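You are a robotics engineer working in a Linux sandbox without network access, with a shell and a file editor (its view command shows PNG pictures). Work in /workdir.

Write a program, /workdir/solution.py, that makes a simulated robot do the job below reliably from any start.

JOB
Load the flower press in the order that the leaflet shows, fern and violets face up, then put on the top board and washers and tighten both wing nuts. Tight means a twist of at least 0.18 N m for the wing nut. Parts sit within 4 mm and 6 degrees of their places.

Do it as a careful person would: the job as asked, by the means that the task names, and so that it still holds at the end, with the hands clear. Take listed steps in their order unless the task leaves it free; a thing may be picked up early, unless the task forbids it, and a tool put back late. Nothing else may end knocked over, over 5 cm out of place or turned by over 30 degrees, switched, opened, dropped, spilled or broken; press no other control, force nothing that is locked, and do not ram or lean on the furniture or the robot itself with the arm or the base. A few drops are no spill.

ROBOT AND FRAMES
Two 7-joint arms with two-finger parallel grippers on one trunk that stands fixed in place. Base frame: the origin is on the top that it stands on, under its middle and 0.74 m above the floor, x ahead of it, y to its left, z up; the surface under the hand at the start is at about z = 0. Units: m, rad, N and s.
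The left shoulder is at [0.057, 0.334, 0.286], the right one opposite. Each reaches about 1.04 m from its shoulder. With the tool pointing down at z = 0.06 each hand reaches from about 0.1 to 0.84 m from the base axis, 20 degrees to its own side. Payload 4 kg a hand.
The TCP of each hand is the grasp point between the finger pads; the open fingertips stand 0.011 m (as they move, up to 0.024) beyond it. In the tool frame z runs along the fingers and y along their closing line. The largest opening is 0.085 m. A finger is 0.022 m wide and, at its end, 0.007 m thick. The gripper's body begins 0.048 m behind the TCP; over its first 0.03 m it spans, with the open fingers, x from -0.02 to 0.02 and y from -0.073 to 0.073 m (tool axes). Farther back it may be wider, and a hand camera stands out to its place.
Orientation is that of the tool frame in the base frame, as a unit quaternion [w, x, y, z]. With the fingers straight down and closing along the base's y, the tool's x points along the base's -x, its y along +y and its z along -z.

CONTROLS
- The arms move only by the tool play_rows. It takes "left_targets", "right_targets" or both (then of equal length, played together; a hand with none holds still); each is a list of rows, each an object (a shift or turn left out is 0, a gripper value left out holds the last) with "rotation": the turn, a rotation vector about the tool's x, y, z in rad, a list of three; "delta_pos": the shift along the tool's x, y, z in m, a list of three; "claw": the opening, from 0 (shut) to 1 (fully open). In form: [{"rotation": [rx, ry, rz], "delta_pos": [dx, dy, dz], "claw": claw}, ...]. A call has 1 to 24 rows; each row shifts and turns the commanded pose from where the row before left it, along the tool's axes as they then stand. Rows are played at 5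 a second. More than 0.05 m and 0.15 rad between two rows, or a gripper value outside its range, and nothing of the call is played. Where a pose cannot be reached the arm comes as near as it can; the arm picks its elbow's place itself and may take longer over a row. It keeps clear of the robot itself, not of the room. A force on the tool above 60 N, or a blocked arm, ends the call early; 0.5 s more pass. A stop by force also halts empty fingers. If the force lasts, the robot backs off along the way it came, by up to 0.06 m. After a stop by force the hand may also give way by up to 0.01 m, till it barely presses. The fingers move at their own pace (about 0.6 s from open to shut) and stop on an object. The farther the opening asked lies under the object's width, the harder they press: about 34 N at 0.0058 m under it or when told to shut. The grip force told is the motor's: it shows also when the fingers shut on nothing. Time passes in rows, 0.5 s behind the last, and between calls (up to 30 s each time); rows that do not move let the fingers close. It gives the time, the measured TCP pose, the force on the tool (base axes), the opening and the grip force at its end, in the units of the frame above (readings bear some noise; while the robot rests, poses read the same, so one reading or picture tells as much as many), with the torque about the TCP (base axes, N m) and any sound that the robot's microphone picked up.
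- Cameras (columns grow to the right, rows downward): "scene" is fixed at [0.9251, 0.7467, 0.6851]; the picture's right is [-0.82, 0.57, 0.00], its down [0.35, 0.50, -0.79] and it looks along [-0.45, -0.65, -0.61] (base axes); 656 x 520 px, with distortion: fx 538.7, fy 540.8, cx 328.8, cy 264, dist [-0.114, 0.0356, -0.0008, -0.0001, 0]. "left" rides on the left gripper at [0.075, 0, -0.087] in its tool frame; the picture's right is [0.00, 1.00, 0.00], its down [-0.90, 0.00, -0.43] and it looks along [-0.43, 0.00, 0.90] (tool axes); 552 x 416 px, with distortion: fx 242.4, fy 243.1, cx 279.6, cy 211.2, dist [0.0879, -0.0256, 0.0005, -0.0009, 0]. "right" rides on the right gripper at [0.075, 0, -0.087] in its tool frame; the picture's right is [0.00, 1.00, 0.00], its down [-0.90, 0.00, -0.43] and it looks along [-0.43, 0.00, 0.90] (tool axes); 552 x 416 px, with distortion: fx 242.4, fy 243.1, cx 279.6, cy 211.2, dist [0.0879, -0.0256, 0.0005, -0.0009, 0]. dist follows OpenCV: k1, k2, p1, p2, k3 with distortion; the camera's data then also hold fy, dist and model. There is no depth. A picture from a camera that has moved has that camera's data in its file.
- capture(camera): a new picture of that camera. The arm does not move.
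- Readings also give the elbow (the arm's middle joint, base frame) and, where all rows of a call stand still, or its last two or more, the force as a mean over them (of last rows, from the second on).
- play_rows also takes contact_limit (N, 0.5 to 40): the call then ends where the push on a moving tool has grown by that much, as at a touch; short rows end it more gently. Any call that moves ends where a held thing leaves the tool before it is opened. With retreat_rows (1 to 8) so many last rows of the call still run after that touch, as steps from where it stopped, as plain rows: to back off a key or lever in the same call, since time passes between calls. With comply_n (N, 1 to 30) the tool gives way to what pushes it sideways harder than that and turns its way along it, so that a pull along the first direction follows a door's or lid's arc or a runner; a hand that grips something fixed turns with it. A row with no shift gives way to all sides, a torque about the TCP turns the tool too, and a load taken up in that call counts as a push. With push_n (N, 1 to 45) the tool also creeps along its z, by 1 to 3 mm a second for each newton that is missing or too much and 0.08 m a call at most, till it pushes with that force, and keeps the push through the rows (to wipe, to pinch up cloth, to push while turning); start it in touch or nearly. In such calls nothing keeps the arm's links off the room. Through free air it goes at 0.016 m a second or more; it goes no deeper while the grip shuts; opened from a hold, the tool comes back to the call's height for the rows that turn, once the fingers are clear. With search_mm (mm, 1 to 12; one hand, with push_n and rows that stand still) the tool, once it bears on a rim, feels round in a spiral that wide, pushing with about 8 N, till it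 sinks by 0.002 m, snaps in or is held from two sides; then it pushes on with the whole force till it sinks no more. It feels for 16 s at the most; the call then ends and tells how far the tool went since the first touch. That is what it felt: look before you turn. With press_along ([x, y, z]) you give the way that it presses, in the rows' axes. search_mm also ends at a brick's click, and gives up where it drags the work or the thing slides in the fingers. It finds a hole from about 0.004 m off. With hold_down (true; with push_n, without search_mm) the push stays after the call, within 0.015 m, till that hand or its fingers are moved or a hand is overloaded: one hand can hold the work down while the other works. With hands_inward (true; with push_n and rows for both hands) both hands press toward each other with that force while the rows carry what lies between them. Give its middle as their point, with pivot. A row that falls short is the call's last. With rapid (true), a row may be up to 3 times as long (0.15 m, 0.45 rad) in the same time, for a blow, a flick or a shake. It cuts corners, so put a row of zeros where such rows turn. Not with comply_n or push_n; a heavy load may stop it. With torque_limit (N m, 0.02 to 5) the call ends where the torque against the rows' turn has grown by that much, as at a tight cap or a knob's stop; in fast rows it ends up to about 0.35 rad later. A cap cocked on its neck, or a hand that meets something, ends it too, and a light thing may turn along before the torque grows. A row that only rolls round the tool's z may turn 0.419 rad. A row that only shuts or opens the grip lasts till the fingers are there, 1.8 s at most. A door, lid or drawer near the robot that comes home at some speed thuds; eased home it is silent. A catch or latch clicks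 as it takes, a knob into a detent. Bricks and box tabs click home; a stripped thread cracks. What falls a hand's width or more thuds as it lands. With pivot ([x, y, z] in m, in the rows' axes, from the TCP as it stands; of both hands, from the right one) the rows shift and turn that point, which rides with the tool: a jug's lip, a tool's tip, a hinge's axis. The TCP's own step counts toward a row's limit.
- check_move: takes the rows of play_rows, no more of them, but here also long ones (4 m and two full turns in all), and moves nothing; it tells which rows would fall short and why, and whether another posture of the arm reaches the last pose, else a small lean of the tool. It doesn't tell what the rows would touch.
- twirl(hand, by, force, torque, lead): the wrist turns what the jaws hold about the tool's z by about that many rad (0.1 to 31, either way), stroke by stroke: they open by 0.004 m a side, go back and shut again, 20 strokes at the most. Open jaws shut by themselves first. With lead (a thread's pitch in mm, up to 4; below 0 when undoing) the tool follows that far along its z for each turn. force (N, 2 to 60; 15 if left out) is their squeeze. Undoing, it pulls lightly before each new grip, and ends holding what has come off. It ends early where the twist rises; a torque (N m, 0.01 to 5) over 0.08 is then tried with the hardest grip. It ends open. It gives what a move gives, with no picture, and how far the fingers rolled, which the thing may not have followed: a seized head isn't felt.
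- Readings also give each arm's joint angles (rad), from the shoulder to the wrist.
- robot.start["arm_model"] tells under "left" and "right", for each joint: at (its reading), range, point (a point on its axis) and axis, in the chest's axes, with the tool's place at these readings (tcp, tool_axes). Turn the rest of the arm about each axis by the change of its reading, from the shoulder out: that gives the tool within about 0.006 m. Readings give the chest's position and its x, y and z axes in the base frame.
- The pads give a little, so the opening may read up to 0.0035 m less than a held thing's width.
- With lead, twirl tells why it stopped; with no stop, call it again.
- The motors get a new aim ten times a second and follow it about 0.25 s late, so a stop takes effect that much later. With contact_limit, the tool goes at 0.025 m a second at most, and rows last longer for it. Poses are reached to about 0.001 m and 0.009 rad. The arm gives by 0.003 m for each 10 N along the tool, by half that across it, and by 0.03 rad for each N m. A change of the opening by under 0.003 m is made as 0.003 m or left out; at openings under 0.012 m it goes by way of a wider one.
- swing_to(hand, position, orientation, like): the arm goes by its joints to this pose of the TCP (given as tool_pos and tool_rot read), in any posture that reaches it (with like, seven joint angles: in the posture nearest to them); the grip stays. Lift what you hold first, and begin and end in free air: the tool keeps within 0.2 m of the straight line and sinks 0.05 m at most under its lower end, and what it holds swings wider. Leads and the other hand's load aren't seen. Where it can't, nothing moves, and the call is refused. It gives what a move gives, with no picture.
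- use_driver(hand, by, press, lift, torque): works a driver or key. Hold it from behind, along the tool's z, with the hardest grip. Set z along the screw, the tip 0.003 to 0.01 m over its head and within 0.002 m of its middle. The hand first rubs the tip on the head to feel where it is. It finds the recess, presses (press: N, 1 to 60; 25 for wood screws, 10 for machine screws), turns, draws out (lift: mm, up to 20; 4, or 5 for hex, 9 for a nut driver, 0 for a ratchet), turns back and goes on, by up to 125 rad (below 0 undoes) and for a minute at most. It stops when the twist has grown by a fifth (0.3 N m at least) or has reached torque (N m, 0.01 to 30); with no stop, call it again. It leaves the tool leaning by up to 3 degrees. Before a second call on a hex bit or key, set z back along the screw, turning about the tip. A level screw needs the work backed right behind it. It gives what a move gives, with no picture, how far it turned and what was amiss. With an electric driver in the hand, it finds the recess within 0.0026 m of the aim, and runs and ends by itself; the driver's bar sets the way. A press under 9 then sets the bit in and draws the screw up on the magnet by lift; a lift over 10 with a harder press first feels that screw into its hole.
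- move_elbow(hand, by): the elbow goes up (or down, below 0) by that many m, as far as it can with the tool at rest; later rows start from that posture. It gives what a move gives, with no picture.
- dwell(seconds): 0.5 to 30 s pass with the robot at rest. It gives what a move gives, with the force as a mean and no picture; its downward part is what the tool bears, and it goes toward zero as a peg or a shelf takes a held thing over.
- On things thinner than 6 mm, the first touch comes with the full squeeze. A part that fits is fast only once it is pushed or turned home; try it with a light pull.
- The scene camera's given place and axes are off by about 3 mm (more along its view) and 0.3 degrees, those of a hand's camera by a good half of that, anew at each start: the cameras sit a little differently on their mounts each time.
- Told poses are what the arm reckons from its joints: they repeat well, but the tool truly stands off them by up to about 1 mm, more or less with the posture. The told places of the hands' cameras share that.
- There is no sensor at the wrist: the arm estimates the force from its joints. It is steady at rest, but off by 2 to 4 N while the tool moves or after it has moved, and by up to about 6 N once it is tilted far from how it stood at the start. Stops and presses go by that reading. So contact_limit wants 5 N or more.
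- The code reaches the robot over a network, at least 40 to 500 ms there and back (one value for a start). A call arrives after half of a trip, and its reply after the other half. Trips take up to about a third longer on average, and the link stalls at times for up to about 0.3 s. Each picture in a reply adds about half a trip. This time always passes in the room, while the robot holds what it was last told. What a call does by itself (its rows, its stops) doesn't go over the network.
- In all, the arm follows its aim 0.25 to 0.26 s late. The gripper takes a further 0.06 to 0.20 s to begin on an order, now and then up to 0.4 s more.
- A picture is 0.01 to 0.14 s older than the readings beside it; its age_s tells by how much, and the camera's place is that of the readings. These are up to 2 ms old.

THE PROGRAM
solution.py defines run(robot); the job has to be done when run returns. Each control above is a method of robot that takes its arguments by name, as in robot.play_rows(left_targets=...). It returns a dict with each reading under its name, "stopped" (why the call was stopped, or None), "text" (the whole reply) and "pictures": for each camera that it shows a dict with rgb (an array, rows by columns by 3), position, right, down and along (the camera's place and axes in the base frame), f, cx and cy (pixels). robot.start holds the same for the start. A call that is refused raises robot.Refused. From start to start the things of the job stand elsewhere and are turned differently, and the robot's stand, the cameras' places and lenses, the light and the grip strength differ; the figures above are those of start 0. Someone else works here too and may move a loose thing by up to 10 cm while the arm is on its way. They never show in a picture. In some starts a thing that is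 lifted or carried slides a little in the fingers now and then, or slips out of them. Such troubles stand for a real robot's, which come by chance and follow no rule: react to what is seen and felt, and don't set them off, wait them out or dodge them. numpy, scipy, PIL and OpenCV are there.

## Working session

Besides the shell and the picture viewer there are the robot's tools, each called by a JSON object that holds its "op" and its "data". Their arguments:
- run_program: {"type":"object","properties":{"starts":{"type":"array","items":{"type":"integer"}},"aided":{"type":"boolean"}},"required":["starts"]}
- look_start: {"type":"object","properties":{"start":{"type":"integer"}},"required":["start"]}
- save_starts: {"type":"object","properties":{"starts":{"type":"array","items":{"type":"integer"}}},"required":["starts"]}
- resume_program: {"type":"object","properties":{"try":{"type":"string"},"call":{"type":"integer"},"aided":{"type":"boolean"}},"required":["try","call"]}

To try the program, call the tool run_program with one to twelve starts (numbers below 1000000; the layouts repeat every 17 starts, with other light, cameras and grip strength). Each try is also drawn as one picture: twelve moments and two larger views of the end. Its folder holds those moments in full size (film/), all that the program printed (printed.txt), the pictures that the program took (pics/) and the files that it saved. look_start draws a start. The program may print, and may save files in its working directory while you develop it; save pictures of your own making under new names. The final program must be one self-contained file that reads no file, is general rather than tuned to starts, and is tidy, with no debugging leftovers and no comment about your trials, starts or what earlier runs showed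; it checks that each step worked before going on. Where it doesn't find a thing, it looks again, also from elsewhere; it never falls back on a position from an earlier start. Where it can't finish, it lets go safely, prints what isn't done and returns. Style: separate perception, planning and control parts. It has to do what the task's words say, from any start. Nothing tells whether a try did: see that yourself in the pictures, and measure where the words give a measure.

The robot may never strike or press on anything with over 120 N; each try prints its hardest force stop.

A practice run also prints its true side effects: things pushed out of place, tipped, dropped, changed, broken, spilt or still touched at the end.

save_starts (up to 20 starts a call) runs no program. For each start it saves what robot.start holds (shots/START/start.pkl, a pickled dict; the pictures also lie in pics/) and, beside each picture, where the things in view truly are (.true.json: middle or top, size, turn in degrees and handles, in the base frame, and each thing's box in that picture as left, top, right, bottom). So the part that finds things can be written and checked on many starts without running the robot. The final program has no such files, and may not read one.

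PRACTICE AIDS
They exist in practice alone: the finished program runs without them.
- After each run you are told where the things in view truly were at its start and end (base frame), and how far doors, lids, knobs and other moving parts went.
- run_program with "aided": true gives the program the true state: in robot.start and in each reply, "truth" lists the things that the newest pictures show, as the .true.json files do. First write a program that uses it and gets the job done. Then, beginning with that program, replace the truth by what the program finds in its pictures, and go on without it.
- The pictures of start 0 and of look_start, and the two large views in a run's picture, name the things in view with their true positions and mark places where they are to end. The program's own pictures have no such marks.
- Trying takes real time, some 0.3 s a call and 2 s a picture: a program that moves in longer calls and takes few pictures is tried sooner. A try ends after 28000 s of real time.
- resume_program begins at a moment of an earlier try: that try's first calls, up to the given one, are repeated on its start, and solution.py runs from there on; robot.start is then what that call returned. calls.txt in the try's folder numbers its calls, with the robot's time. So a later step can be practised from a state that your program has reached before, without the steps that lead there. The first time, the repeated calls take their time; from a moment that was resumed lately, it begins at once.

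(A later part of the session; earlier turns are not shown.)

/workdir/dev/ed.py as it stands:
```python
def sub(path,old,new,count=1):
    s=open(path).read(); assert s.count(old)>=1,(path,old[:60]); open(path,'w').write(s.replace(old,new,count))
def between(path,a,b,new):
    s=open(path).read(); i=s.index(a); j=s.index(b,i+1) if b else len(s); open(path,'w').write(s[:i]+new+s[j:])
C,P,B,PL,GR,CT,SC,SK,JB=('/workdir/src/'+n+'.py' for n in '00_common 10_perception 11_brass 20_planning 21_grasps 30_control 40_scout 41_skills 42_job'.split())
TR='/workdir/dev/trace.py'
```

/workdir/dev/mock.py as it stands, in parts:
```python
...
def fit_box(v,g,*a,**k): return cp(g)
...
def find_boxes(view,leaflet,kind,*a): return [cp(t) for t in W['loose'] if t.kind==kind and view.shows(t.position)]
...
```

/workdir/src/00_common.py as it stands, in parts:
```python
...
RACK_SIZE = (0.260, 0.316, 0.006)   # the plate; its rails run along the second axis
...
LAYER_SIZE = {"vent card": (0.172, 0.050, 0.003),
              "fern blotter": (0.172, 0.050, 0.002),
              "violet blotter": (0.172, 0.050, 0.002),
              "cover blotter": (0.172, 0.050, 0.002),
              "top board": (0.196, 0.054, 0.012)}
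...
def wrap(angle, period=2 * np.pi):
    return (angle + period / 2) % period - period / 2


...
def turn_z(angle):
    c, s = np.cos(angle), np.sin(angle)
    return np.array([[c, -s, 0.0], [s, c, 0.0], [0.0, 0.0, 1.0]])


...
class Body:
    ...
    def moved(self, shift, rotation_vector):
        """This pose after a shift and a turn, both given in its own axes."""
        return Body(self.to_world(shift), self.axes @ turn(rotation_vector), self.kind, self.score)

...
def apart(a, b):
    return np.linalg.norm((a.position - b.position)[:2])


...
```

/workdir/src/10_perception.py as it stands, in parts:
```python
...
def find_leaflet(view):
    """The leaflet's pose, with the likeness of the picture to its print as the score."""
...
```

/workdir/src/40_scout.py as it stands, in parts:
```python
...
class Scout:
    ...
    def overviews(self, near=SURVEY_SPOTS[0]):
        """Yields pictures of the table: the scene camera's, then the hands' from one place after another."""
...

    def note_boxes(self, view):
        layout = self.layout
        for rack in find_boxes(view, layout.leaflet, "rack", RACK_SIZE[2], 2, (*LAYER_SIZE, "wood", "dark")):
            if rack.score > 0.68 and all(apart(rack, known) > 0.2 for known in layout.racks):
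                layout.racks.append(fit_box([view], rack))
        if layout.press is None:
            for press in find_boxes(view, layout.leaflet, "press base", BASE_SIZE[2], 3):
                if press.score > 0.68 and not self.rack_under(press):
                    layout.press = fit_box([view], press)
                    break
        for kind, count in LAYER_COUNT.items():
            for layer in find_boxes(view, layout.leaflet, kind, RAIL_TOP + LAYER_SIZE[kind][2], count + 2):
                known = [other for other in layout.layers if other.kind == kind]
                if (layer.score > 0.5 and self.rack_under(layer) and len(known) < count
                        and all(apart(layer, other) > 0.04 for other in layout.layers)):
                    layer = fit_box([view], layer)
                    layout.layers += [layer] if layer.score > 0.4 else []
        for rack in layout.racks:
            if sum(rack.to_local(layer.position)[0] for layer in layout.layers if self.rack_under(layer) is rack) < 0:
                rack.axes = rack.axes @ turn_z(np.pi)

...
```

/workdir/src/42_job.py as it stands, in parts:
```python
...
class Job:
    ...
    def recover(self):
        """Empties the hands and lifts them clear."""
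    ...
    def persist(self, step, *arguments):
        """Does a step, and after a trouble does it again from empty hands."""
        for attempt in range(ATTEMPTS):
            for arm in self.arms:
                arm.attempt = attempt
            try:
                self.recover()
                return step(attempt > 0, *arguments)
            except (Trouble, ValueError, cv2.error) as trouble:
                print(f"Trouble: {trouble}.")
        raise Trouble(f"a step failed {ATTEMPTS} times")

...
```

```bash
cd /workdir; cat src/00_common.py; sed -n 140,400p src/20_planning.py
```

```text
"""Load a flower press as its leaflet shows and tighten both wing nuts.

The file has four parts: perception (pictures to poses), planning (reach, clearance, routes and
grasps), control (arm motions) and the job, which strings them together and checks every step.

Lengths are in metres and angles in radians. A tool pose is the vector (x, y, z, yaw, pitch, roll):
with all angles zero the fingers point straight down and the hand's camera is on the robot's side of
them; a positive pitch lifts that camera.
"""
import copy
import heapq
import itertools
from contextlib import suppress
from dataclasses import dataclass, field
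from functools import cache, cached_property

import cv2
import numpy as np
from scipy import ndimage
from scipy.optimize import least_squares, linear_sum_assignment, minimize
from scipy.spatial.transform import Rotation

# ======================================================================================
# Dimensions and small helpers
# ======================================================================================

BASE_SIZE = (0.196, 0.076, 0.020)
STUD_OFFSET = 0.072                 # from the middle of the press to each stud
STUD_RADIUS, STUD_TOP = 0.003, 0.064
RACK_SIZE = (0.260, 0.316, 0.006)   # the plate; its rails run along the second axis
RAIL_TOP, RAIL_WIDTH, RAIL_SPACING = 0.014, 0.010, 0.090
RAILS_MIDDLE = 0.026                # from the middle of the plate
PEG_COLLAR = 0.0142                 # the height at which a washer lies on its peg
LEAFLET_WIDTH, LEAFLET_LENGTH, LEAFLET_LEAN = 0.42, 0.305, np.radians(30)
LAYER_SIZE = {"vent card": (0.172, 0.050, 0.003),
              "fern blotter": (0.172, 0.050, 0.002),
              "violet blotter": (0.172, 0.050, 0.002),
              "cover blotter": (0.172, 0.050, 0.002),
              "top board": (0.196, 0.054, 0.012)}
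LAYER_COUNT = {"vent card": 3, "cover blotter": 2, "fern blotter": 1, "violet blotter": 1, "top board": 1}
SETTLING = 0.0001                   # a stacked layer adds this much less than its thickness
FULL_STACK = sum((LAYER_SIZE[kind][2] - SETTLING) * count for kind, count in LAYER_COUNT.items())
WASHER_RADIUS, WASHER_BORE, WASHER_THICKNESS = 0.009, 0.0033, 0.0016
HUB_RADIUS, HUB_HEIGHT, NUT_BORE = 0.007, 0.010, 0.003
NUT_SPAN, NUT_HEIGHT, WING_THICKNESS = 0.036, 0.019, 0.003
WING_OUTLINE = np.array([(5.7, 1.8), (12.2, 4.3), (18.0, 12.0), (17.8, 17.0), (14.3, 19.0),
                         (9.3, 16.2), (5.7, 9.7)]) / 1000     # (out from the axis, up from the foot)
WING_TIP_HEIGHT = 0.0145            # middle of the flat on a wing's tip
FREE_RUN = 0.007                    # a nut slides this far onto its stud before the thread takes

SIDES = {"left": 1, "right": -1}
MAX_GAP = 0.085
PAD_HALF_WIDTH = 0.011
CAMERA_OFFSET = np.array([0.0751, 0.0, -0.0875])
CAMERA_AXIS = np.array([-0.4302, 0.0, 0.9027])
UP = np.array([0.0, 0.0, 1.0])


class Trouble(Exception):
    """A step did not work out; the caller may look again and retry it."""


class NoWay(Trouble):
    """An arm cannot get to a pose; it has not moved."""


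class NotThere(Trouble):
    """A closer look does not show the thing that was expected."""


class BadGrip(Trouble):
    """A held thing does not sit in the fingers as it should."""


def wrap(angle, period=2 * np.pi):
    return (angle + period / 2) % period - period / 2


def unit(vector):
    return vector / np.maximum(np.linalg.norm(vector, axis=-1, keepdims=True), 1e-12)


def heading(angle):
    return np.array([np.cos(angle), np.sin(angle), 0.0])


def turn(rotation_vector):
    return cv2.Rodrigues(np.asarray(rotation_vector, float))[0]


def turn_z(angle):
    c, s = np.cos(angle), np.sin(angle)
    return np.array([[c, -s, 0.0], [s, c, 0.0], [0.0, 0.0, 1.0]])


def tool_axes(pose):
    """The tool's x, y and z as columns, for one pose or for an array of poses."""
    return Rotation.from_euler("ZYX", np.asarray(pose, float)[..., 3:] + [0, np.pi, 0]).as_matrix()


def tool_pose(position, axes, near_yaw=0.0):
    """The inverse of tool_axes, with the yaw on the branch nearest to near_yaw."""
    yaw, pitch, roll = Rotation.from_matrix(axes @ np.diag([-1.0, 1.0, -1.0])).as_euler("ZYX")
    return np.array([*position, near_yaw + wrap(yaw - near_yaw), pitch, -roll])


def shifted(pose, shift):
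    return np.concatenate([pose[:3] + shift, pose[3:]])


def near_to(start, pose):
    """The same pose with its yaw on the turn that start is on."""
    return np.array([*pose[:3], start[3] + wrap(pose[3] - start[3]), *pose[4:]])


def alike(a, b, distance=0.015, angle=0.1):
    return np.linalg.norm(a[:3] - b[:3]) < distance and np.abs(near_to(a, b) - a)[3:].max() < angle


def raised(pose, height):
    return shifted(pose, height * UP)


def backed(pose, distance):
    """This pose, drawn back along the fingers."""
    return shifted(pose, -distance * tool_axes(pose)[:, 2])


def fingertip_depth(gap):
    """How far the fingertips stand beyond the TCP at this opening."""
    return np.interp(gap, [0.0, 0.017, 0.036, 0.050, 0.064, 0.075, 0.085],
                     [0.0240, 0.0242, 0.0229, 0.0210, 0.0178, 0.0145, 0.0108])


@dataclass(eq=False)
class Body:
    """The pose of a thing: a point of it and its axes (as columns)."""
    position: np.ndarray
    axes: np.ndarray
    kind: str = ""
    score: float = 0.0

    @classmethod
    def level(cls, x, y, z, yaw, kind="", score=0.0):
        return cls(np.array([x, y, z], float), turn_z(yaw), kind, score)

    @property
    def yaw(self):
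        return np.arctan2(self.axes[1, 0], self.axes[0, 0])

    @property
    def tilt(self):
        return np.arccos(np.clip(self.axes[2, 2], -1, 1))

    def to_world(self, points):
        return self.position + np.asarray(points, float) @ self.axes.T

    def to_local(self, points):
        return (np.asarray(points, float) - self.position) @ self.axes

    def moved(self, shift, rotation_vector):
        """This pose after a shift and a turn, both given in its own axes."""
        return Body(self.to_world(shift), self.axes @ turn(rotation_vector), self.kind, self.score)

    def seen_from(self, frame):
        return Body(frame.to_local(self.position), frame.axes.T @ self.axes, self.kind, self.score)

    def carried_by(self, frame):
        return Body(frame.to_world(self.position), frame.axes @ self.axes, self.kind, self.score)


TOOL_IN_CAMERA = Body(np.zeros(3), np.eye(3)).seen_from(
    Body(CAMERA_OFFSET, np.column_stack([[0, 1, 0], np.cross(CAMERA_AXIS, [0, 1, 0]), CAMERA_AXIS])))


def apart(a, b):
    return np.linalg.norm((a.position - b.position)[:2])


def tool_frame(pose):
    return Body(np.array(pose[:3]), tool_axes(pose))


def pose_for(held, target):
    """The tool pose that brings a held thing, given in tool axes, to target."""
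    axes = target.axes @ held.axes.T
    return tool_pose(target.position - axes @ held.position, axes)
            return self.press
        return Body.level(*self.press.position[:2], self.stack_top, self.press.yaw, self.stack[-1])

    def seat(self, kind, underside, end=None, turned=0.0):
        """The pose of a layer over both studs, or of a brass part over the one at that end."""
        if kind in LAYER_SIZE:
            return Body.level(*self.press.position[:2], underside + LAYER_SIZE[kind][2], self.press.yaw + turned, kind)
        return Body.level(*studs_of(self.press)[end][:2], underside, self.press.yaw + turned, kind)

    def free_ends(self, kind):
        return [end for end in (0, 1) if (kind, end) not in self.fitted]

    def note_if_seated(self, thing):
        """Notes a thing that has been found in its place on the press. Returns whether it is there."""
        if thing.kind in LAYER_SIZE:
            offsets = thing.seen_from(self.seat(thing.kind, self.stack_top))
            seated = np.abs(offsets.position).max() < 0.005 and abs(offsets.axes[0, 0]) > np.cos(0.06)
            self.stack += [thing.kind] * int(seated)
            return seated
        ends = [end for end in (0, 1) if thing.tilt < 0.3 and apart(thing, self.seat(thing.kind, 0.0, end)) < 0.005]
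        self.fitted += [(thing.kind, end) for end in ends]
        return bool(ends)

    def space_of(self, kind, end):
        """The corners of the space that a washer or a wing nut takes up on a stud, however it is turned."""
        foot = ring(WASHER_RADIUS + 0.001, self.stack_top - STUD_TOP + WASHER_THICKNESS / 2)
        wings = [ring(NUT_SPAN / 2 + 0.001, height - FREE_RUN) for height in (NUT_HEIGHT, 0.005)]
        return studs_of(self.press)[end] + np.vstack([foot, *wings * (kind == "wing nut")])

    def fitted_spaces(self):
        return [self.space_of(kind, end) for kind, end in self.fitted]

    def overhang(self, point):
        """How far a point lies outside the part of the table that the racks and the press mark out."""
        corners = np.vstack([corners_of(box) for box in (*self.racks, self.press)])[:, :2].astype(np.float32)
        return -cv2.pointPolygonTest(cv2.convexHull(corners), tuple(point[:2]), True)

    def settled(self, part, eye):
        """A brass part as seen from eye, put level if it nearly is, and moved along the ray onto what bears it."""
        part = Body(part.position, turn_z(part.yaw) if part.tilt < 0.15 else part.axes, part.kind, part.score)
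        corners = corners_of(part)
        gaps = [(corners[:, 2] - self.ground_height(corners)).min()]
        gaps += [part.position[2] - PEG_COLLAR] * (part.kind == "washer")
        gap, ray = min(gaps, key=abs), middle_of(part) - eye
        part.position = part.position - ray * gap / ray[2] * (abs(gap) < 0.0035)
        return part

    def ground_height(self, points, but=None):
        """The height of what lies under these points, but for one layer."""
        boxes = [(rack, RACK_SIZE) for rack in self.racks] + [(self.press, BASE_SIZE)]
        boxes += [(rack.moved([RAILS_MIDDLE + side * RAIL_SPACING / 2, 0, RAIL_TOP - RACK_SIZE[2]], np.zeros(3)),
                   (RAIL_WIDTH, RACK_SIZE[1])) for rack in self.racks for side in (1, -1)]
        boxes += [(layer, LAYER_SIZE[layer.kind]) for layer in self.layers if layer is not but]
        boxes += [(self.top_of_press, BOX_SIZE[self.top_of_press.kind])]
        boxes += [(Body(top, np.eye(3)), (0.011, 0.011)) for top in [*self.pegs, *studs_of(self.press)]]
        boxes += [(Body.level(*space.mean(axis=0)[:2], space[:, 2].max(), 0), np.ptp(space, axis=0))
                  for space in self.fitted_spaces()]
        height = np.zeros(points.shape[:-1])
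        for box, size in boxes:
            over = (np.abs(box.to_local(points)[..., :2]) < np.array(size[:2]) / 2 + 0.0008).all(axis=-1)
            height = np.maximum(height, over * box.position[2])
        return height


@dataclass
class Planner:
    """Plans for one arm, with the other arm standing still."""
    side: int
    kinematics: Kinematics
    layout: Layout
    other_arm: list = field(default_factory=list)   # capsules (end, end, radius)
    gap: float = MAX_GAP
    load: Body = None                               # a carried layer, in tool axes

    def clearance(self, poses, at_work=False, elbows=None):
        """For each pose, the room that is left beyond the safety margins; negative is too near.

        At work, the fingers are meant to be among the things on the table and are not checked.
        """
        poses = np.atleast_2d(poses)
        spheres = hand_spheres(self.gap)
        if self.load:
            along = np.linspace(-1, 1, 4) * (LAYER_SIZE[self.load.kind][0] / 2 - 0.018)
            spheres = np.vstack([[(*self.load.to_world([x, 0, 0.003]), 0.032) for x in along], spheres])
        fingers = 8 if self.load else 4
        hand = poses[:, None, :3] + np.einsum("nij,kj->nki", tool_axes(poses), spheres[:, :3])
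        elbow, wrist = reference_posture(self.side, poses)[:2]
        elbow, root = elbow if elbows is None else elbows, shoulder(self.side)
        links = [wrist + share * (elbow - wrist) for share in (0.2, 0.4, 0.6, 0.8, 1.0)]
        links += [elbow + share * (root - elbow) for share in (0.25, 0.5)]
        points = np.concatenate([hand, np.stack(links, axis=1)], axis=1)
        radii = np.concatenate([spheres[:, 3], np.full(len(links), 0.047)])

        room = np.full(points.shape[:2], np.inf)
        fixed = [(np.array([-0.01, 0, 0.0]), np.array([-0.01, 0, 0.06]), 0.058),
                 (np.array([-0.01, 0, 0.0]), np.array([-0.10, 0, 0.9]), 0.03)]
        for a, b, radius in fixed + self.other_arm:
            room = np.minimum(room, capsule_distance(points, a, b, radius) - 0.012)
        own = np.minimum(capsule_distance(hand, root * [1, 1, 0], root, 0.048),
                         [capsule_distance(h, root, e, 0.047) for h, e in zip(hand, elbow)])
        room[:, :len(spheres)] = np.minimum(room[:, :len(spheres)], own - 0.012)
        if self.layout.leaflet is not None:
            room = np.minimum(room, leaflet_distance(points, self.layout.leaflet) - 0.014)
        low = self.low_things(points) - 0.004
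        low[:, :fingers if at_work else fingers - 4] = np.inf
        return (np.minimum(room, low) - radii).min(axis=1)

    def low_things(self, points):
        layout = self.layout
        distance = points[..., 2] - layout.floor
        for rack in layout.racks:
            distance = np.minimum(distance, box_distance(points, rack, [RACK_SIZE[0] / 2, RACK_SIZE[1] / 2, 0.008]))
        for layer in layout.layers:
            distance = np.minimum(distance, box_distance(points, layer, np.array(LAYER_SIZE[layer.kind]) * [0.5, 0.5, 0]))
        if layout.press is not None:
            distance = np.minimum(distance, box_distance(points, layout.press, [0.098, 0.038, 0.030]))
            for stud in studs_of(layout.press):
                distance = np.minimum(distance, capsule_distance(points, stud - 0.02 * UP, stud, 0.012))
        return distance

    def in_reach(self, poses):
        _, _, reach, bend, _ = reference_posture(self.side, np.atleast_2d(poses))
        return ((reach > REACH_RANGE[0]) & (reach < REACH_RANGE[1])
                & (bend > WRIST_BEND_RANGE[0]) & (bend < WRIST_BEND_RANGE[1]))

    def allows(self, poses, at_work=False):
        """Whether the arm can take all these poses."""
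        return bool(self.in_reach(poses).all() and self.clearance(poses, at_work).min() > 0)

    def effort(self, start, roll, goals):
        """About how many rows it takes from start, where the hand's roll is roll, through these goals.

        The roll runs from 0 to a full turn, which is the last joint's range.
        """
        rolls = reference_posture(self.side, np.array(goals))[4] % (2 * np.pi)
        legs = np.diff([start, *goals], axis=0)
        swings = np.hypot(np.diff(rolls, prepend=roll), legs[:, 4])
        cramped = max(0.0, np.abs(rolls - np.pi).max() - 2.5)
        return np.maximum(np.linalg.norm(legs[:, :3], axis=1) / ROW_SHIFT, swings / ROW_TURN).sum() + 25 * cramped

    def passage(self, waypoints, joints, slack, at_work=False):
        """The joint angles at the end of these waypoints, or None if the way is not free."""
        poses = path_poses(waypoints, 0.025, 0.15)
        if self.clearance(poses, at_work).min() < slack:
            return None
        followed = self.kinematics.follow(joints, poses)
        return followed[0] if followed and self.clearance(poses, at_work, followed[1]).min() > slack - 0.006 else None

    def detours(self, start, end):
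        """Lists of waypoints that may lead from start to end."""
        ways = [[]] + [[raised(pose, max(0.0, height - pose[2])) for pose in (start, end)]
                       for height in (TRAVEL_HEIGHT, 0.2, HIGH_TRAVEL)]
        level = max(start[2], end[2], TRAVEL_HEIGHT)
        for place in itertools.product((0.3, 0.42, 0.55), (-0.36, -0.18, 0.0, 0.18, 0.36), (level, HIGH_TRAVEL)):
            early, late = (np.array([*place, pose[3], 0, 0]) for pose in (start, end))
            if self.in_reach(early)[0]:
                ways += [[(early + late) / 2], [early], [late], [early, late],
                         [raised(start, place[2] - start[2]), (early + late) / 2, raised(end, place[2] - end[2])]]
        way_out, way_in = self.step_out(start), self.step_out(end)
        return ways + [way_out + way + way_in for way in ways if way_out or way_in]

    def step_out(self, pose):
        """For a cramped pose, a list with the roomiest pose near it; else an empty one."""
        around = [backed(pose, 0.08)] + [shifted(pose, shift) for up in (0.0, 0.05) for shift in ring(0.06, up, 8)]
        room = np.where(self.in_reach(around), self.clearance(around), -np.inf)
        return [around[room.argmax()]] * int(self.clearance(pose)[0] < min(0.02, room.max()))

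    def routes(self, start, joints, goal, tries=12):
        """Yields free ways from start to goal, the quickest first, each with the joint angles at its end."""
        slack = min(0.0, self.clearance([start, goal]).min() - 0.001)
        bearings = [np.arctan2(*(pose[:3] - shoulder(self.side))[1::-1]) for pose in (start, goal)]
        options = []
        for winding in (-1, 0, 1):
            end = np.array([*goal[:3], start[3] + wrap(goal[3] - start[3]) + 2 * np.pi * winding, *goal[4:]])
            last_joint = abs(joints[6] - self.side * (end[3] - start[3] - wrap(bearings[1] - bearings[0])))
            if last_joint < np.pi + 1.6:
                ways = sorted(([start, *way, end] for way in self.detours(start, end)), key=path_cost)
                free = (way for way in ways if self.clearance(path_poses(way, 0.04, 0.3)).min() > slack)
                options.append(zip(itertools.repeat(25 * max(0.0, last_joint - 2.5)), itertools.islice(free, tries)))
        for _, way in heapq.merge(*options, key=lambda option: option[0] + path_cost(option[1])):
            end_joints = self.passage(way, joints, slack)
            if end_joints is not None:
                yield way[1:], end_joints

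    def can_work(self, start, joints, work):
        """Whether the arm gets from start straight through these poses among the things on the table."""
        waypoints = list(itertools.accumulate(work, near_to, initial=start))
        slack = min(0.0, self.clearance(waypoints, at_work=True).min()) - 0.004
        return self.passage(waypoints, joints, slack, at_work=True) is not None

    def approaches(self, start, joints, free, work):
        """Yields ways to the first of the free poses from which the arm can go on to the others and do the work."""
        for way, end_joints in itertools.islice(self.routes(start, joints, free[0]), 4):
            if (next(self.approaches(way[-1], end_joints, free[1:], work), None) if free[1:]
                    else self.can_work(way[-1], end_joints, work)):
                yield way


def studs_of(press):
    """The tops of both studs; the press's own point is the middle of its base's top."""
    return press.to_world([[s * STUD_OFFSET, 0, STUD_TOP - BASE_SIZE[2]] for s in (-1, 1)])


def leg_rows(a, b, shift=ROW_SHIFT, swing=ROW_TURN):
    tilting = np.abs(b[4:] - a[4:]).sum()
    return max(np.linalg.norm(b[:3] - a[:3]) / shift, np.hypot(b[3] - a[3], tilting) / swing)


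def path_rows(waypoints):
    return sum(leg_rows(a, b) for a, b in zip(waypoints, waypoints[1:]))


def path_cost(waypoints):
    return path_rows(waypoints) + 2 * len(waypoints)


def path_poses(waypoints, shift=ROW_SHIFT, swing=ROW_TURN):
    """The waypoints with evenly spaced poses between them."""
    poses = [waypoints[0][None]]
    for a, b in zip(waypoints, waypoints[1:]):
        steps = int(np.ceil(leg_rows(a, b, shift, swing) - 1e-6))
        poses.append(np.linspace(a, b, steps + 1)[1:])
    return np.vstack(poses)


def viewpoint(target, distance, yaw, pitch):
    """The tool pose at which the hand's camera looks at target from that distance."""
    pose = np.array([0, 0, 0, yaw, pitch, 0.0])
    return shifted(pose, target - tool_axes(pose) @ (CAMERA_OFFSET + distance * CAMERA_AXIS))
```

```bash
cd /workdir; cat src/10_perception.py; cat dev/lint.py; cat dev/build.sh
```

```text
# ======================================================================================
# Perception: pictures and colours
# ======================================================================================

# A tone is log(red / green), log(green / blue) and the mean log brightness.
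MATERIALS = [("table", 0.15, 0.26, 4.98), ("rack", 0.01, 0.02, 4.62), ("wood", 0.27, 0.16, 4.38),
             ("vent card", 0.26, 0.43, 4.90), ("cover blotter", 0.03, 0.05, 5.40),
             ("fern blotter", -0.19, 0.34, 5.06), ("fern blotter", -0.33, 0.42, 4.35),
             ("violet blotter", 0.29, -0.05, 5.28), ("violet blotter", 0.30, -0.50, 4.55),
             ("brass", 0.27, 0.85, 4.40), ("dark", 0.06, 0.10, 3.20)]
MATERIAL_TONES = np.array([row[1:] for row in MATERIALS], np.float32)
TONE_SPREAD = np.array([0.05, 0.06, 0.24], np.float32)
WORK_AREA = np.array([[-0.10, -0.70], [0.95, 0.70]])


def tone_of(colours):
    logs = np.log(colours + 4)
    return np.stack([logs[..., 0] - logs[..., 1], logs[..., 1] - logs[..., 2], logs.mean(axis=-1)], axis=-1)


def material_costs(tones):
    return (((tones[..., None, :] - MATERIAL_TONES) / TONE_SPREAD) ** 2).sum(axis=-1)


def material_of(kind):
    return "wood" if kind in ("top board", "press base", "closed press") else kind


def pixel_values(image, pixels):
    flat = pixels.reshape(-1, 2).astype(np.float32)
    padded = np.resize(flat, (-(-len(flat) // 1024), 1024, 2))
    values = cv2.remap(image, padded, None, cv2.INTER_LINEAR, borderMode=cv2.BORDER_REPLICATE)
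    return values.reshape(-1, *image.shape[2:])[:len(flat)].reshape(*pixels.shape[:-1], *image.shape[2:])


class View:
    """A picture with the place of its camera and, for a hand's camera, of the tool."""

    def __init__(self, picture):
        self.rgb = picture["rgb"].astype(np.float32)
        self.camera = Body(np.array(picture["position"], float),
                           np.column_stack([picture[axis] for axis in ("right", "down", "along")]))
        self.focal = np.array([picture["f"], picture.get("fy", picture["f"])])
        self.centre = np.array([picture["cx"], picture["cy"]])
        self.distortion = np.array(picture.get("dist", np.zeros(5)), float)
        self.hidden = np.zeros(self.rgb.shape[:2], np.uint8)
        self.tool = None

    @property
    def eye(self):
        return self.camera.position

    def project(self, points, camera=None):
        local = (camera or self.camera).to_local(points)
        flat = np.clip(local[..., :2] / np.maximum(local[..., 2:], 1e-3), -1.35, 1.35)
        x, y = flat[..., 0], flat[..., 1]
        k1, k2, p1, p2, k3 = self.distortion
        r2 = x * x + y * y
        scale = 1 + r2 * (k1 + r2 * (k2 + r2 * k3)) + 2 * (p1 * y + p2 * x)
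        return np.stack([x * scale + p2 * r2, y * scale + p1 * r2], axis=-1) * self.focal + self.centre

    def ray(self, pixel):
        flat = cv2.undistortPoints(((pixel - self.centre) / self.focal).reshape(1, 1, 2), np.eye(3), self.distortion)
        return self.camera.axes @ unit(np.append(flat[0, 0], 1.0))

    def inside(self, pixels, margin=1):
        return ((pixels >= margin) & (pixels <= np.array(self.rgb.shape[1::-1]) - 1 - margin)).all(axis=-1)

    def sees(self, points, margin=1):
        """Whether the points are in the picture and not behind what is known to hide them."""
        pixels = self.project(points)
        seen = self.inside(pixels, margin) & (self.camera.to_local(points)[..., 2] > 0.02)
        return seen & (pixel_values(self.hidden, pixels) == 0)

    def pixel_size(self, point):
        return self.camera.to_local(point)[2] / self.focal[0]

    def behind(self, *things):
        """This view, with what lies behind these convex things (given by their corners) left out."""
        view = copy.copy(self)
        mask = np.zeros_like(self.hidden)
        for corners in things:
            cv2.fillConvexPoly(mask, cv2.convexHull(self.project(corners).round().astype(np.int32)), 255)
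        view.hidden = self.hidden | cv2.dilate(mask, np.ones((5, 5)))
        return view

    @cached_property
    def cast(self):
        """How the tones in this picture differ from the usual ones, judged by what stands on the table."""
        ground = ground_grid(0.012, 0.0).reshape(-1, 3)
        ground = ground[self.sees(ground) & (np.linalg.norm(ground - [0.45, 0, 0], axis=1) < 0.55)]
        cast = np.zeros(3, np.float32)
        tones = tone_of(pixel_values(self.rgb, self.project(ground))) if len(ground) else np.zeros((0, 3))
        for _ in range(6):
            nearest = material_costs(tones - cast).argmin(axis=1)
            plain = nearest < 2
            if plain.sum() > 20:
                cast = np.median(tones[plain] - MATERIAL_TONES[nearest[plain]], axis=0).astype(np.float32)
        return cast

    @cached_property
    def tones(self):
        return tone_of(cv2.GaussianBlur(self.rgb, (0, 0), 0.7)) - self.cast

    @cached_property
    def shares(self):
        costs = material_costs(self.tones)
        odds = np.exp(-0.5 * (costs - costs.min(axis=-1, keepdims=True)))
        return odds / odds.sum(axis=-1, keepdims=True)

    def share(self, *materials):
        """For each pixel, how surely it shows one of these materials."""
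        return self.shares[..., [row[0] in materials for row in MATERIALS]].sum(axis=-1)

    def share_at(self, points, *materials):
        points = points[self.sees(points)]
        return pixel_values(self.share(*materials), self.project(points)).mean() if len(points) else 0.0


def finger_parts(gap):
    """The corners of the fingers' pads and links, in tool axes."""
    tip, inner = fingertip_depth(gap), gap / 2
    pad = [(x, inner + y, tip + z) for x in (-0.011, 0.011)
           for y, z in ((0, 0), (0.007, 0), (0, -0.038), (0.014, -0.034))]
    link = [(x, y, z) for x in (-0.019, 0.019)
            for y, z in ((inner + 0.002, tip - 0.040), (inner + 0.016, tip - 0.034), (0.012, -0.070),
                         (inner + 0.034, tip - 0.055), (0.070, -0.070))]
    palm = [(x, y, z) for x, z in ((0.019, -0.048), (-0.019, -0.048), (0.037, -0.078)) for y in (0, 0.035)]
    return [np.array(part) * [1, side, 1] for part in (pad, link, palm) for side in (1, -1)]


def ground_grid(step, height):
    x, y = np.meshgrid(*(np.arange(low, high, step) for low, high in WORK_AREA.T))
    return np.stack([x, y, np.full_like(x, height)], axis=-1)


# ======================================================================================
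# Perception: the leaflet
# ======================================================================================

PANEL_PITCH = np.array([0.0803, -0.0873])
FIRST_PANEL = np.array([-0.1605, 0.2265])
PANEL_SLOPE = -0.3                  # of the layers that the panels show
PRINTED_TONES = {"vent card": (0.27, 0.55, -0.50), "cover blotter": (0.0, 0.04, -0.12),
                 "fern blotter": (-0.25, 0.28, -0.45), "violet blotter": (0.28, -0.08, -0.42),
                 "top board": (0.25, 0.08, -1.05)}          # against the paper


def panel_middle(index):
    return FIRST_PANEL + PANEL_PITCH * [index % 5, index // 5]


def leaflet_pattern(step):
    """Points on the leaflet with the brightness that its print has there."""
    def at(u, v):
        return int(1000 * u + 500 * LEAFLET_WIDTH), int(1000 * v)

    sheet = np.ones(at(LEAFLET_WIDTH / 2, LEAFLET_LENGTH)[::-1], np.float32)
    cv2.rectangle(sheet, at(-0.195, 0.274), at(0.016, 0.295), 0.6, -1)
    cv2.rectangle(sheet, at(0.047, 0.018), at(0.195, 0.074), 0.25, -1)
    cv2.line(sheet, at(-0.080, 0.060), at(0.0, 0.036), 0.25, 40)
    for index in range(11):
        u, v = panel_middle(index)
        cv2.line(sheet, at(u - 0.022, v - 0.005), at(u + 0.022, v - 0.019), 0.6, 25)
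    u, v = (grid.ravel() for grid in np.meshgrid(np.arange(step / 2, LEAFLET_WIDTH, step),
                                                 np.arange(step / 2, LEAFLET_LENGTH, step)))
    brightness = pixel_values(cv2.GaussianBlur(sheet, (0, 0), 450 * step), 1000 * np.column_stack([u, v]))
    return np.column_stack([u - LEAFLET_WIDTH / 2, v, 0 * u]), unit(brightness - brightness.mean())


def leaflet_at(x, y, yaw):
    return Body(np.array([x, y, 0.0]), turn_z(yaw) @ turn([np.pi / 2 - LEAFLET_LEAN, 0, 0]), "leaflet")


def find_leaflet(view):
    """The leaflet's pose, with the likeness of the picture to its print as the score."""
    def likeness(feet, yaw, pattern, grey):
        pixels = view.project(feet[:, None] + leaflet_at(0, 0, yaw).to_world(pattern[0]))
        values = pixel_values(grey, pixels)
        paper = np.minimum(1, np.median(values, axis=1) / 100)
        return unit(values - values.mean(axis=1, keepdims=True)) @ pattern[1] * view.inside(pixels).mean(axis=1) * paper

    grey = view.rgb.mean(axis=2) / np.exp(view.cast[2])
    feet = ground_grid(0.02, 0.0).reshape(-1, 3)
    feet = feet[view.inside(view.project(feet + 0.1 * UP)) & (np.linalg.norm(feet - [0.4, 0, 0], axis=1) < 0.5)]
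    blurred, coarse, guesses = cv2.GaussianBlur(grey, (0, 0), 0.010 * view.focal[0]), leaflet_pattern(0.028), []
    for yaw in np.radians(np.arange(0, 360, 10)):
        facing = feet[unit(view.eye - feet) @ leaflet_at(0, 0, yaw).axes[:, 2] > 0.25]
        if len(facing):
            scores = likeness(facing, yaw, coarse, blurred)
            guesses += [(scores[i], *facing[i, :2], yaw) for i in np.argsort(-scores)[:3]]
    sharp, fine, best = cv2.GaussianBlur(grey, (0, 0), 1.5), leaflet_pattern(0.008), Body.level(0, 0, 0, 0)
    for _, *guess in sorted(guesses, reverse=True)[:12]:
        guess, score = climb(lambda p: likeness(np.array([[p[0], p[1], 0]]), p[2], fine, sharp)[0],
                             np.array(guess), np.array([0.012, 0.012, 0.08]), 120)
        if score > best.score:
            best = leaflet_at(*guess)
            best.score = score
    return best


def read_leaflet(view, leaflet, kinds):
    """Orders these layers as the panels show them. Also tells how badly the worst panel matches."""
    def tone_along(middle, reach, shift):
        along = np.linspace(-reach, reach, 21)
        spots = np.vstack([middle + np.column_stack([along, PANEL_SLOPE * along + shift + across])
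                           for across in (-0.0015, 0.0, 0.0015)])
        return tone_of(pixel_values(view.rgb, view.project(leaflet.to_world(np.c_[spots, 0 * spots[:, 0]]))).mean(0))

    def costs_at(shift):
        tones = np.array([tone_along(panel_middle(index), 0.022, shift) - tone_along(panel_middle(index), 0.010, 0.020)
                          for index in range(1, len(kinds) + 1)])
        return np.linalg.norm((tones[:, None] - [PRINTED_TONES[kind] for kind in kinds]) / [0.1, 0.13, 0.25], axis=-1)

    readings = []
    for costs in map(costs_at, np.linspace(-0.004, 0.004, 9)):
        panels, chosen = linear_sum_assignment(costs)
        readings.append((costs[panels, chosen].sum(), [kinds[i] for i in chosen], costs[panels, chosen].max()))
    return min(readings)[1:]


def climb(score, start, steps, tries):
    """Maximises score from start by the simplex method. Returns the place and its score."""
    result = minimize(lambda x: -score(start + x * steps), np.zeros(len(start)), method="Nelder-Mead",
                      options={"initial_simplex": np.eye(len(start) + 1, len(start), -1), "maxfev": tries,
                               "xatol": 0.02, "fatol": np.inf})
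    return start + result.x * steps, -result.fun


# ======================================================================================
# Perception: the boxes, which are the press base, the layers and the racks
# ======================================================================================

BOX_SIZE = {**LAYER_SIZE, "press base": BASE_SIZE, "closed press": BASE_SIZE, "rack": RACK_SIZE}
LYING = np.array([0.02, 0.02, 0, 0, 0, 0.2])        # how far a pose may be off, for each freedom
HELD = np.array([0.006, 0.0005, 0.003, 0.01, 0.08, 0.01])
ANYHOW = np.array([0.02, 0.02, 0.01, 0.15, 0.15, 0.2])
BLOOM = 0.27                        # bright areas look this many pixels too wide
MOUNT_SPREAD = np.array([0.0012, 0.0012, 0.004, 0.002, 0.002, 0.002])


def in_plain_sight(view, leaflet, points):
    """Whether the view shows these points, with neither the fingers nor the leaflet in front of them."""
    if leaflet is None:
        return view.sees(points)
    near, far = leaflet.to_local(view.eye), leaflet.to_local(points)
    crossing = near + (far - near) * (near[2] / np.where(far[..., 2:] == near[2], 1e-9, near[2] - far[..., 2:]))
    on_sheet = np.abs(crossing[..., :2] - [0, LEAFLET_LENGTH / 2]) < np.array([LEAFLET_WIDTH, LEAFLET_LENGTH]) / 2 + 0.006
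    return view.sees(points) & ~(on_sheet.all(axis=-1) & (near[2] * far[..., 2] < 0))


def find_boxes(view, leaflet, kind, top, count, under=()):
    """The likeliest places for a level box of this kind, with its top at that height, under these materials."""
    step, size = 0.005, np.array(BOX_SIZE[kind])
    ground = ground_grid(step, top)
    materials = (material_of(kind), *under)
    evidence = np.where(in_plain_sight(view, leaflet, ground),
                        pixel_values(view.share(*materials), view.project(ground)), 0.3)
    half = int(np.hypot(*size[:2]) / 2 / step) + 6
    offsets = np.stack(np.meshgrid(*[np.arange(-half, half + 1) * step] * 2), axis=-1)
    yaws, scores = np.radians(np.arange(0, 180, 5)), []
    for yaw in yaws:
        excess = (np.abs(offsets @ turn_z(yaw)[:2, :2]) - size[:2] / 2).max(axis=-1)
        within, around = (excess < 0) & (excess > -0.035), (excess > 0.003) & (excess < 0.022)
        scores.append(cv2.filter2D(evidence, -1, within / within.sum() - around / around.sum(),
                                   borderType=cv2.BORDER_CONSTANT))
    best, best_yaw, found = np.max(scores, axis=0), yaws[np.argmax(scores, axis=0)], []
    while len(found) < count and best.max() > 0.25:
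        peak = np.unravel_index(best.argmax(), best.shape)
        found.append(Body.level(*ground[peak][:2], top, best_yaw[peak], kind, best[peak]))
        best[(np.abs(found[-1].to_local(ground)[..., :2]) < size[:2] * 0.7).all(axis=-1)] = 0
    return found


def corners_of(body):
    """The corners of a box, whose own point is the middle of its top, or of a brass part."""
    if body.kind in BRASS_CORNERS:
        return body.to_world(BRASS_CORNERS[body.kind])
    return body.to_world(np.array(list(itertools.product((-0.5, 0.5), (-0.5, 0.5), (-1, 0)))) * BOX_SIZE[body.kind])


def box_outline(kind, eye):
    """Points on the outline that a box shows to the eye, with the outward direction at each.

    The top board's sides merge with its shadow, so only its top face counts. The closed press has
    the sides of its base and the ends of its top board.
    """
    size, points, outward = BOX_SIZE[kind], [], []
    bevel = 0.001 if size is BASE_SIZE else 0.0
    for axis, sign in itertools.product((0, 1), (1, -1)):
        side = np.zeros((24 if axis else 12, 3))
        side[:, axis] = sign * size[axis] / 2
        side[:, 1 - axis] = np.linspace(-1, 1, len(side)) * (size[1 - axis] / 2 - 0.005)
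        side[:, 2] = bevel - size[2] if sign * eye[axis] > size[axis] / 2 and kind != "top board" else -bevel
        if kind == "closed press" and axis == 0:
            side[:, 1:] = side[:, 1:] * [0.6, 0] + [0, FULL_STACK]
        points.append(side)
        outward.append(np.tile(sign * np.eye(3)[axis], (len(side), 1)))
    return np.vstack(points), np.vstack(outward)


@dataclass
class Edges:
    """Where points of a box's outline were found in a view."""
    view: View
    points: np.ndarray
    on_end: np.ndarray
    pixels: np.ndarray
    normals: np.ndarray
    weights: np.ndarray

    def misses(self, body, camera=None):
        return ((self.view.project(body.to_world(self.points), camera) - self.pixels) * self.normals).sum(axis=1)


def find_edges(view, body, reach):
    """Searches across the expected outline, within reach, for the edge of the box's own colour."""
    points, outward = box_outline(body.kind, body.to_local(view.eye))
    seen = view.sees(body.to_world(points), 3)
    points, outward = points[seen], outward[seen]
    if len(points) < 8:
        return None
    pixels = view.project(body.to_world(points))
    along = unit(view.project(body.to_world(points + 0.001 * np.cross(UP, outward))) - pixels)
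    normals = along[:, ::-1] * [1, -1]
    normals *= np.sign(((view.project(body.to_world(points + 0.001 * outward)) - pixels) * normals).sum(axis=1))[:, None]

    span = max(2.0, reach / view.pixel_size(body.position))
    offsets = np.arange(-span - 4, span + 4, 0.5)
    lines = pixels[:, None] + offsets[:, None] * normals[:, None]
    colours = np.mean([pixel_values(view.rgb, lines + aside * along[:, None]) for aside in (-1.5, -0.5, 0.5, 1.5)], 0)
    inner = body.to_world(np.maximum(points, [-1, -1, 0]) - 0.005 * outward)
    inner = inner[view.sees(inner)] if view.sees(inner).sum() > 4 else inner
    own = np.median(tone_of(pixel_values(view.rgb, view.project(inner))), axis=0)
    difference = tone_of(colours) - own
    alike = np.exp(-0.5 * ((difference / [0.09, 0.11, 0.45]) ** 2).sum(axis=-1))
    if BOX_SIZE[body.kind] is BASE_SIZE:
        alike[difference[..., 2] < -0.15] = 1.0     # its shaded sides
    slope = np.linalg.norm(ndimage.gaussian_filter1d(colours, 1.2, axis=1, order=1), axis=-1)
    merit = (slope * np.roll(alike, 5, axis=1) * (1 - 0.7 * np.roll(alike, -5, axis=1))
             * (slope >= ndimage.maximum_filter1d(slope, 3, axis=1)) * np.exp(-0.5 * (offsets / span) ** 2))
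    rows, best = np.arange(len(points)), merit[:, 5:-5].argmax(axis=1) + 5
    before, peak, after = (slope[rows, best + shift] for shift in (-1, 0, 1))
    found = offsets[best] + np.clip(0.25 * (after - before) / np.maximum(2 * peak - before - after, 1e-6), -0.5, 0.5)
    found += BLOOM * np.sign((colours[rows, best + 4] - colours[rows, best - 4]).sum(axis=1))
    return Edges(view, points, outward[:, 0] != 0, pixels + found[:, None] * normals, normals,
                 np.minimum(1.0, merit[rows, best] / 1.2))


def best_change(misses, spread, tolerance):
    """The change of the freedoms that best cancels misses(change), heeding their spread and not strays."""
    free = spread > 0

    def change(scaled):
        return np.eye(len(spread))[free].T @ scaled * spread

    def residuals(scaled):
        errors, weights = misses(change(scaled))
        return np.concatenate([weights * np.sign(errors) * np.sqrt(np.log1p((errors / tolerance) ** 2)), scaled])

    return change(least_squares(residuals, np.zeros(free.sum()), method="lm", diff_step=None, xtol=1e-4).x)


def fit_box(views, guess, spread=LYING, reach=0.012):
    """Fits a box to its outline in these views. The score is the part of the outline that was found."""
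    body, edges = guess, []
    for stage in (1.0, 0.6, 0.3, 0.1):
        edges = [found for found in (find_edges(view, body, reach * stage) for view in views) if found]
        if not edges:
            return Body(guess.position, guess.axes, guess.kind, 0.0)
        weights = np.concatenate([found.weights for found in edges])
        change = best_change(lambda c: (np.concatenate([found.misses(guess.moved(c[:3], c[3:])) for found in edges]),
                                        weights), spread, 0.4 + 2.5 * stage)
        body = guess.moved(change[:3], change[3:])
    hits = np.concatenate([(np.abs(found.misses(body)) < 1.2) * found.weights for found in edges])
    on_end = np.concatenate([found.on_end for found in edges])
    body.score = min(hits[part].sum() / max(part.sum(), least) for part, least in ((on_end, 8), (~on_end, 14)))
    return body


def lies_at(view, expected):
    """Whether the view shows this box within a few millimetres of where it is expected."""
    box = fit_box([view], expected, np.array([0.004, 0.004, 0.003, 0.015, 0.06, 0.04]), 0.006)
    error = np.abs(corners_of(box) - corners_of(expected)).max(axis=0)
    return bool(box.score > 0.5 and has_its_colour(view, box) and (error < [0.004, 0.004, 0.007]).all())


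def has_its_colour(view, body):
    size = BOX_SIZE[body.kind]
    rim = [(u * size[0], side * (size[1] / 2 - 0.005), 0) for u in np.linspace(-0.46, 0.46, 15) for side in (1, -1)]
    materials = (body.kind, "rack") if body.kind == "cover blotter" else (material_of(body.kind),)
    return view.share_at(body.to_world(rim), *materials) > 0.5


def recognise_box(views, leaflet, guess, spread=LYING, under=()):
    """The box that was last known to be at guess, also if it has been moved a little; else None."""
    def attempts():
        yield guess
        nearby = find_boxes(views[0], leaflet, guess.kind, guess.position[2], 3, under)
        yield from (box for box in nearby if np.linalg.norm(box.position - guess.position) < 0.14)

    for attempt in attempts():
        box = fit_box(views, attempt, spread)
        if box.score > 0.55 and has_its_colour(views[0], box):
            return box
    return None


def shows_its_print(view, layer):
    """Whether a blotter has the dark fern or violets on its upper face."""
    points = layer.to_world([(x, y, 0) for x in np.linspace(-0.06, 0.06, 40) for y in np.linspace(-0.018, 0.018, 12)])
    brightness = pixel_values(view.tones[..., 2], view.project(points[view.sees(points)]))
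    return np.percentile(brightness, 85) - np.percentile(brightness, 5) > 0.45


def find_fallen(views, leaflet, guess):
    """A layer near guess that may lie at any height and slope, from two views; None if they show none."""
    half = np.array(LAYER_SIZE[guess.kind][:2]) / 2
    grid = np.array([(x, y) for x in np.arange(-0.114, 0.115, 0.006) for y in np.arange(-0.042, 0.043, 0.004)])
    excess = (np.abs(grid) - half).max(axis=1)
    within, around = (excess < -0.001) & (excess > -0.012), (excess > 0.001) & (excess < 0.012)
    points = np.column_stack([grid, np.zeros(len(grid))])[within | around]
    weights = (within / within.sum() - around / around.sum())[within | around]
    shares = [np.where(view.hidden, np.float32(0.4), view.share(material_of(guess.kind))) for view in views]

    def support(layer):
        seen = [pixel_values(share, view.project(layer.to_world(points))) for view, share in zip(views, shares)]
        return np.mean(seen, axis=0) @ weights - apart(layer, guess)

    def improved(start):
        change, _ = climb(lambda c: support(start.moved(c[:3], c[3:])), np.zeros(6), np.repeat([0.008, 0.12], 3), 400)
        return start.moved(change[:3], change[3:])

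    starts = [box.moved(np.zeros(3), [0, slope, 0]) for top in (0.004, 0.018, 0.035, 0.05, 0.068)
              for box in find_boxes(views[0], leaflet, guess.kind, top, 3) if apart(box, guess) < 0.15
              for slope in (-0.3, 0, 0.3)]
    rough = max(map(improved, sorted([guess, *starts], key=support)[-4:]), key=support)
    layer = fit_box(views, improved(rough), ANYHOW, 0.006)
    if layer.tilt < 0.035:
        layer.axes = turn_z(layer.yaw)
    return layer if layer.score > 0.45 and has_its_colour(views[0], layer) else None


def fit_mount(views, press):
    """How a hand's camera sits off its told place, from views of the press base from several sides."""
    mount = np.zeros(6)
    body = press
    told = [view.camera for view in views]
    for reach in (0.004, 0.002, 0.001):
        edges = [find_edges(view, body, reach) for view in views]
        weights = np.concatenate([found.weights for found in edges])

        def misses(change):
            moved = press.moved(change[:3], change[3:6])
            return np.concatenate([found.misses(moved, camera.moved(change[6:9], change[9:]))
                                   for found, camera in zip(edges, told)]), weights

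        change = best_change(misses, np.concatenate([LYING + [0, 0, 0.0005, 0, 0, 0], MOUNT_SPREAD]), 0.4 + 300 * reach)
        body, mount = press.moved(change[:3], change[3:6]), change[6:]
        for view, camera in zip(views, told):
            view.camera = camera.moved(mount[:3], mount[3:])
    return mount
import ast,builtins,glob,re
src=''.join(open(f).read() for f in sorted(glob.glob('/workdir/src/*.py'))); t=ast.parse(src)
store={n.id for n in ast.walk(t) if isinstance(n,ast.Name) and isinstance(n.ctx,ast.Store)}
fn={n.name for n in ast.walk(t) if isinstance(n,(ast.FunctionDef,ast.ClassDef))}
defs=store|fn|{n.name for n in ast.walk(t) if isinstance(n,ast.ExceptHandler)}|{a.arg for a in ast.walk(t) if isinstance(a,ast.arg)}
imps={(a.asname or a.name) for n in ast.walk(t) if isinstance(n,(ast.Import,ast.ImportFrom)) for a in n.names}
load={n.id for n in ast.walk(t) if isinstance(n,ast.Name) and isinstance(n.ctx,ast.Load)}
attrs={n.attr for n in ast.walk(t) if isinstance(n,ast.Attribute) and isinstance(n.ctx,ast.Load)}
sattrs={n.attr for n in ast.walk(t) if isinstance(n,ast.Attribute) and isinstance(n.ctx,ast.Store)}
print('undefined',load-defs-imps-set(dir(builtins))); print('unused',(store|fn|imps)-load-attrs-{'_','run','__init__'})
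own={n.attr for n in ast.walk(t) if isinstance(n,ast.Attribute) and ast.unparse(n.value).split('.')[-1] in('self','arm','scout','hands','layout','worker','holder','other','view','planner')}
print('unknown attrs',own-fn-sattrs-store); print('long lines',sum(len(l)>120 for l in src.split('\n')))
#!/bin/bash
# usage: dev/build.sh extra files... (appended after the src parts)
cd /workdir; cat src/*.py "$@" > solution.py; python3 -m py_compile solution.py && wc -l solution.py
```

```bash
cd /workdir; python3 - <<'E'
exec(open('/workdir/dev/ed.py').read())
sub(SC,'''    def note_boxes(self, view):
        layout = self.layout
        for rack in find_boxes(view, layout.leaflet, "rack", RACK_SIZE[2], 2, (*LAYER_SIZE, "wood", "dark")):
            if rack.score > 0.68 and all(apart(rack, known) > 0.2 for known in layout.racks):
                layout.racks.append(fit_box([view], rack))
''','''    def survey_again(self):
        """Looks whether the leaflet or a rack has been moved."""
        layout, view = self.layout, next(self.overviews())
        leaflet = find_leaflet(view)
        if leaflet.score > 0.65 and apart(leaflet, layout.leaflet) > 0.015:
            layout.leaflet = leaflet
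        for rack, known in itertools.product(find_racks(view, layout.leaflet), layout.racks):
            if 0.015 < apart(rack, known) < 0.14:
                known.position, known.axes = rack.position, turn_z(known.yaw + wrap(rack.yaw - known.yaw, np.pi))

    def note_boxes(self, view):
        layout = self.layout
        for rack in find_racks(view, layout.leaflet):
            if all(apart(rack, known) > 0.2 for known in layout.racks):
                layout.racks.append(rack)
''')
sub(P,'''def lies_at(view, expected):''','''def find_racks(view, leaflet):
    racks = find_boxes(view, leaflet, "rack", RACK_SIZE[2], 2, (*LAYER_SIZE, "wood", "dark"))
    return [fit_box([view], rack) for rack in racks if rack.score > 0.68]


def lies_at(view, expected):''')
sub(JB,'''                self.recover()
                return step(''','''                self.recover()
                if attempt % 3 == 2 and self.order:
                    self.scout.survey_again()
                return step(''')
E
awk 'length>120 {print FILENAME":"FNR": "length": "$0}' src/*.py; cat /tmp/mall0.txt
```

```text
src/10_perception.py:250: 122:     on_sheet = np.abs(crossing[..., :2] - [0, LEAFLET_LENGTH / 2]) < np.array([LEAFLET_WIDTH, LEAFLET_LENGTH]) / 2 + 0.006
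src/10_perception.py:328: 121:     normals *= np.sign(((view.project(body.to_world(points + 0.001 * outward)) - pixels) * normals).sum(axis=1))[:, None]
src/11_brass.py:93: 124:         nearness = np.exp(-0.5 * ((pixels - view.project(point)) ** 2).sum(axis=-1) * (self.ZOOM * self.scale / 0.008) ** 2)
src/20_planning.py:63: 121:         self.tool = Body(np.add(chest, model["tcp"]), Rotation.from_matrix(np.transpose(model["tool_axes"])).as_matrix())
src/20_planning.py:253: 122:             distance = np.minimum(distance, box_distance(points, layer, np.array(LAYER_SIZE[layer.kind]) * [0.5, 0.5, 0]))
src/21_grasps.py:159: 121:     return washer_grasps(part, layout) if part.kind == "washer" else tip_grasps(part, layout) + foot_grasps(part, layout)
src/21_grasps.py:171: 126:     return [(150 * z + 30 * abs(swing) + 40 * abs(pitch + 0.8), np.array([x, y, z, giver_side * np.pi / 2 + swing, pitch, 0]))
src/21_grasps.py:185: 125:     spots = [(rack.to_world([across, y, height]), rack.yaw) for rack in layout.racks for y in (-0.123, -0.041, 0.041, 0.123)]
src/21_grasps.py:193: 121:         spots = [spot for side in (1, -1) for spot in free_spots(layout, others, RAILS_MIDDLE + side * RAIL_SPACING / 2)]
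src/21_grasps.py:212: 122:         pose = resting(shifted(pose, spot - tool_axes(pose) @ held.to_world(BRASS_MIDDLE["wing nut"])), held, gap, layout)
src/21_grasps.py:222: 123:     shifts = [axes @ [x, y, -0.005] for x, y in ((-0.07, 0), (-0.045, 0.06), (-0.045, -0.06), (0.01, 0.07), (0.01, -0.07))]
src/30_control.py:218: 129:         self.play([row for gap in [*gaps[gaps < self.gap - 0.003], squeeze] for row in [{"claw": gap / MAX_GAP}] + [{}] * pause])
src/30_control.py:275: 121:         """Turns on against a nut in small steps. Returns whether it then bears well over the twist that is asked for."""
src/40_scout.py:95: 121:             found = [recognise_box([view], self.layout.leaflet, press, LYING + [0, 0, 0.005, 0, 0, 0]) for view in views]
src/40_scout.py:110: 126:                 layout.press = Body.level(*found[0].position, layout.press.yaw + wrap(found[0].yaw - layout.press.yaw, np.pi),
src/41_skills.py:117: 121:         """Passes a nut that is held by its foot to the other hand, which takes it by its wing tips. Returns that arm."""
src/41_skills.py:162: 126:                                        10 * outward + 6 * (rank > 1), detail=turned) for rank, lookout in enumerate(lookouts)]
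src/41_skills.py:251: 123:         self.set_down(arm, begin(ranked([Option(arm, [raised(pose, 0.06)], [pose], cost) for cost, pose in ways])).work[0])
src/41_skills.py:267: 122:                 for pose, room in zip(poses, planner.clearance(poses, at_work=True)) if room > 0 for turned in (0, np.pi)]
src/41_skills.py:273: 128:             press, option = layout.press, begin(ranked([option for arm in self.arms for option in self.stop_options(arm, end)]))
src/42_job.py:70: 122:             landed = [(kind, end) for end in layout.free_ends(kind) if hands.is_on_stud(self.busy_arm(), view, kind, end)]
```

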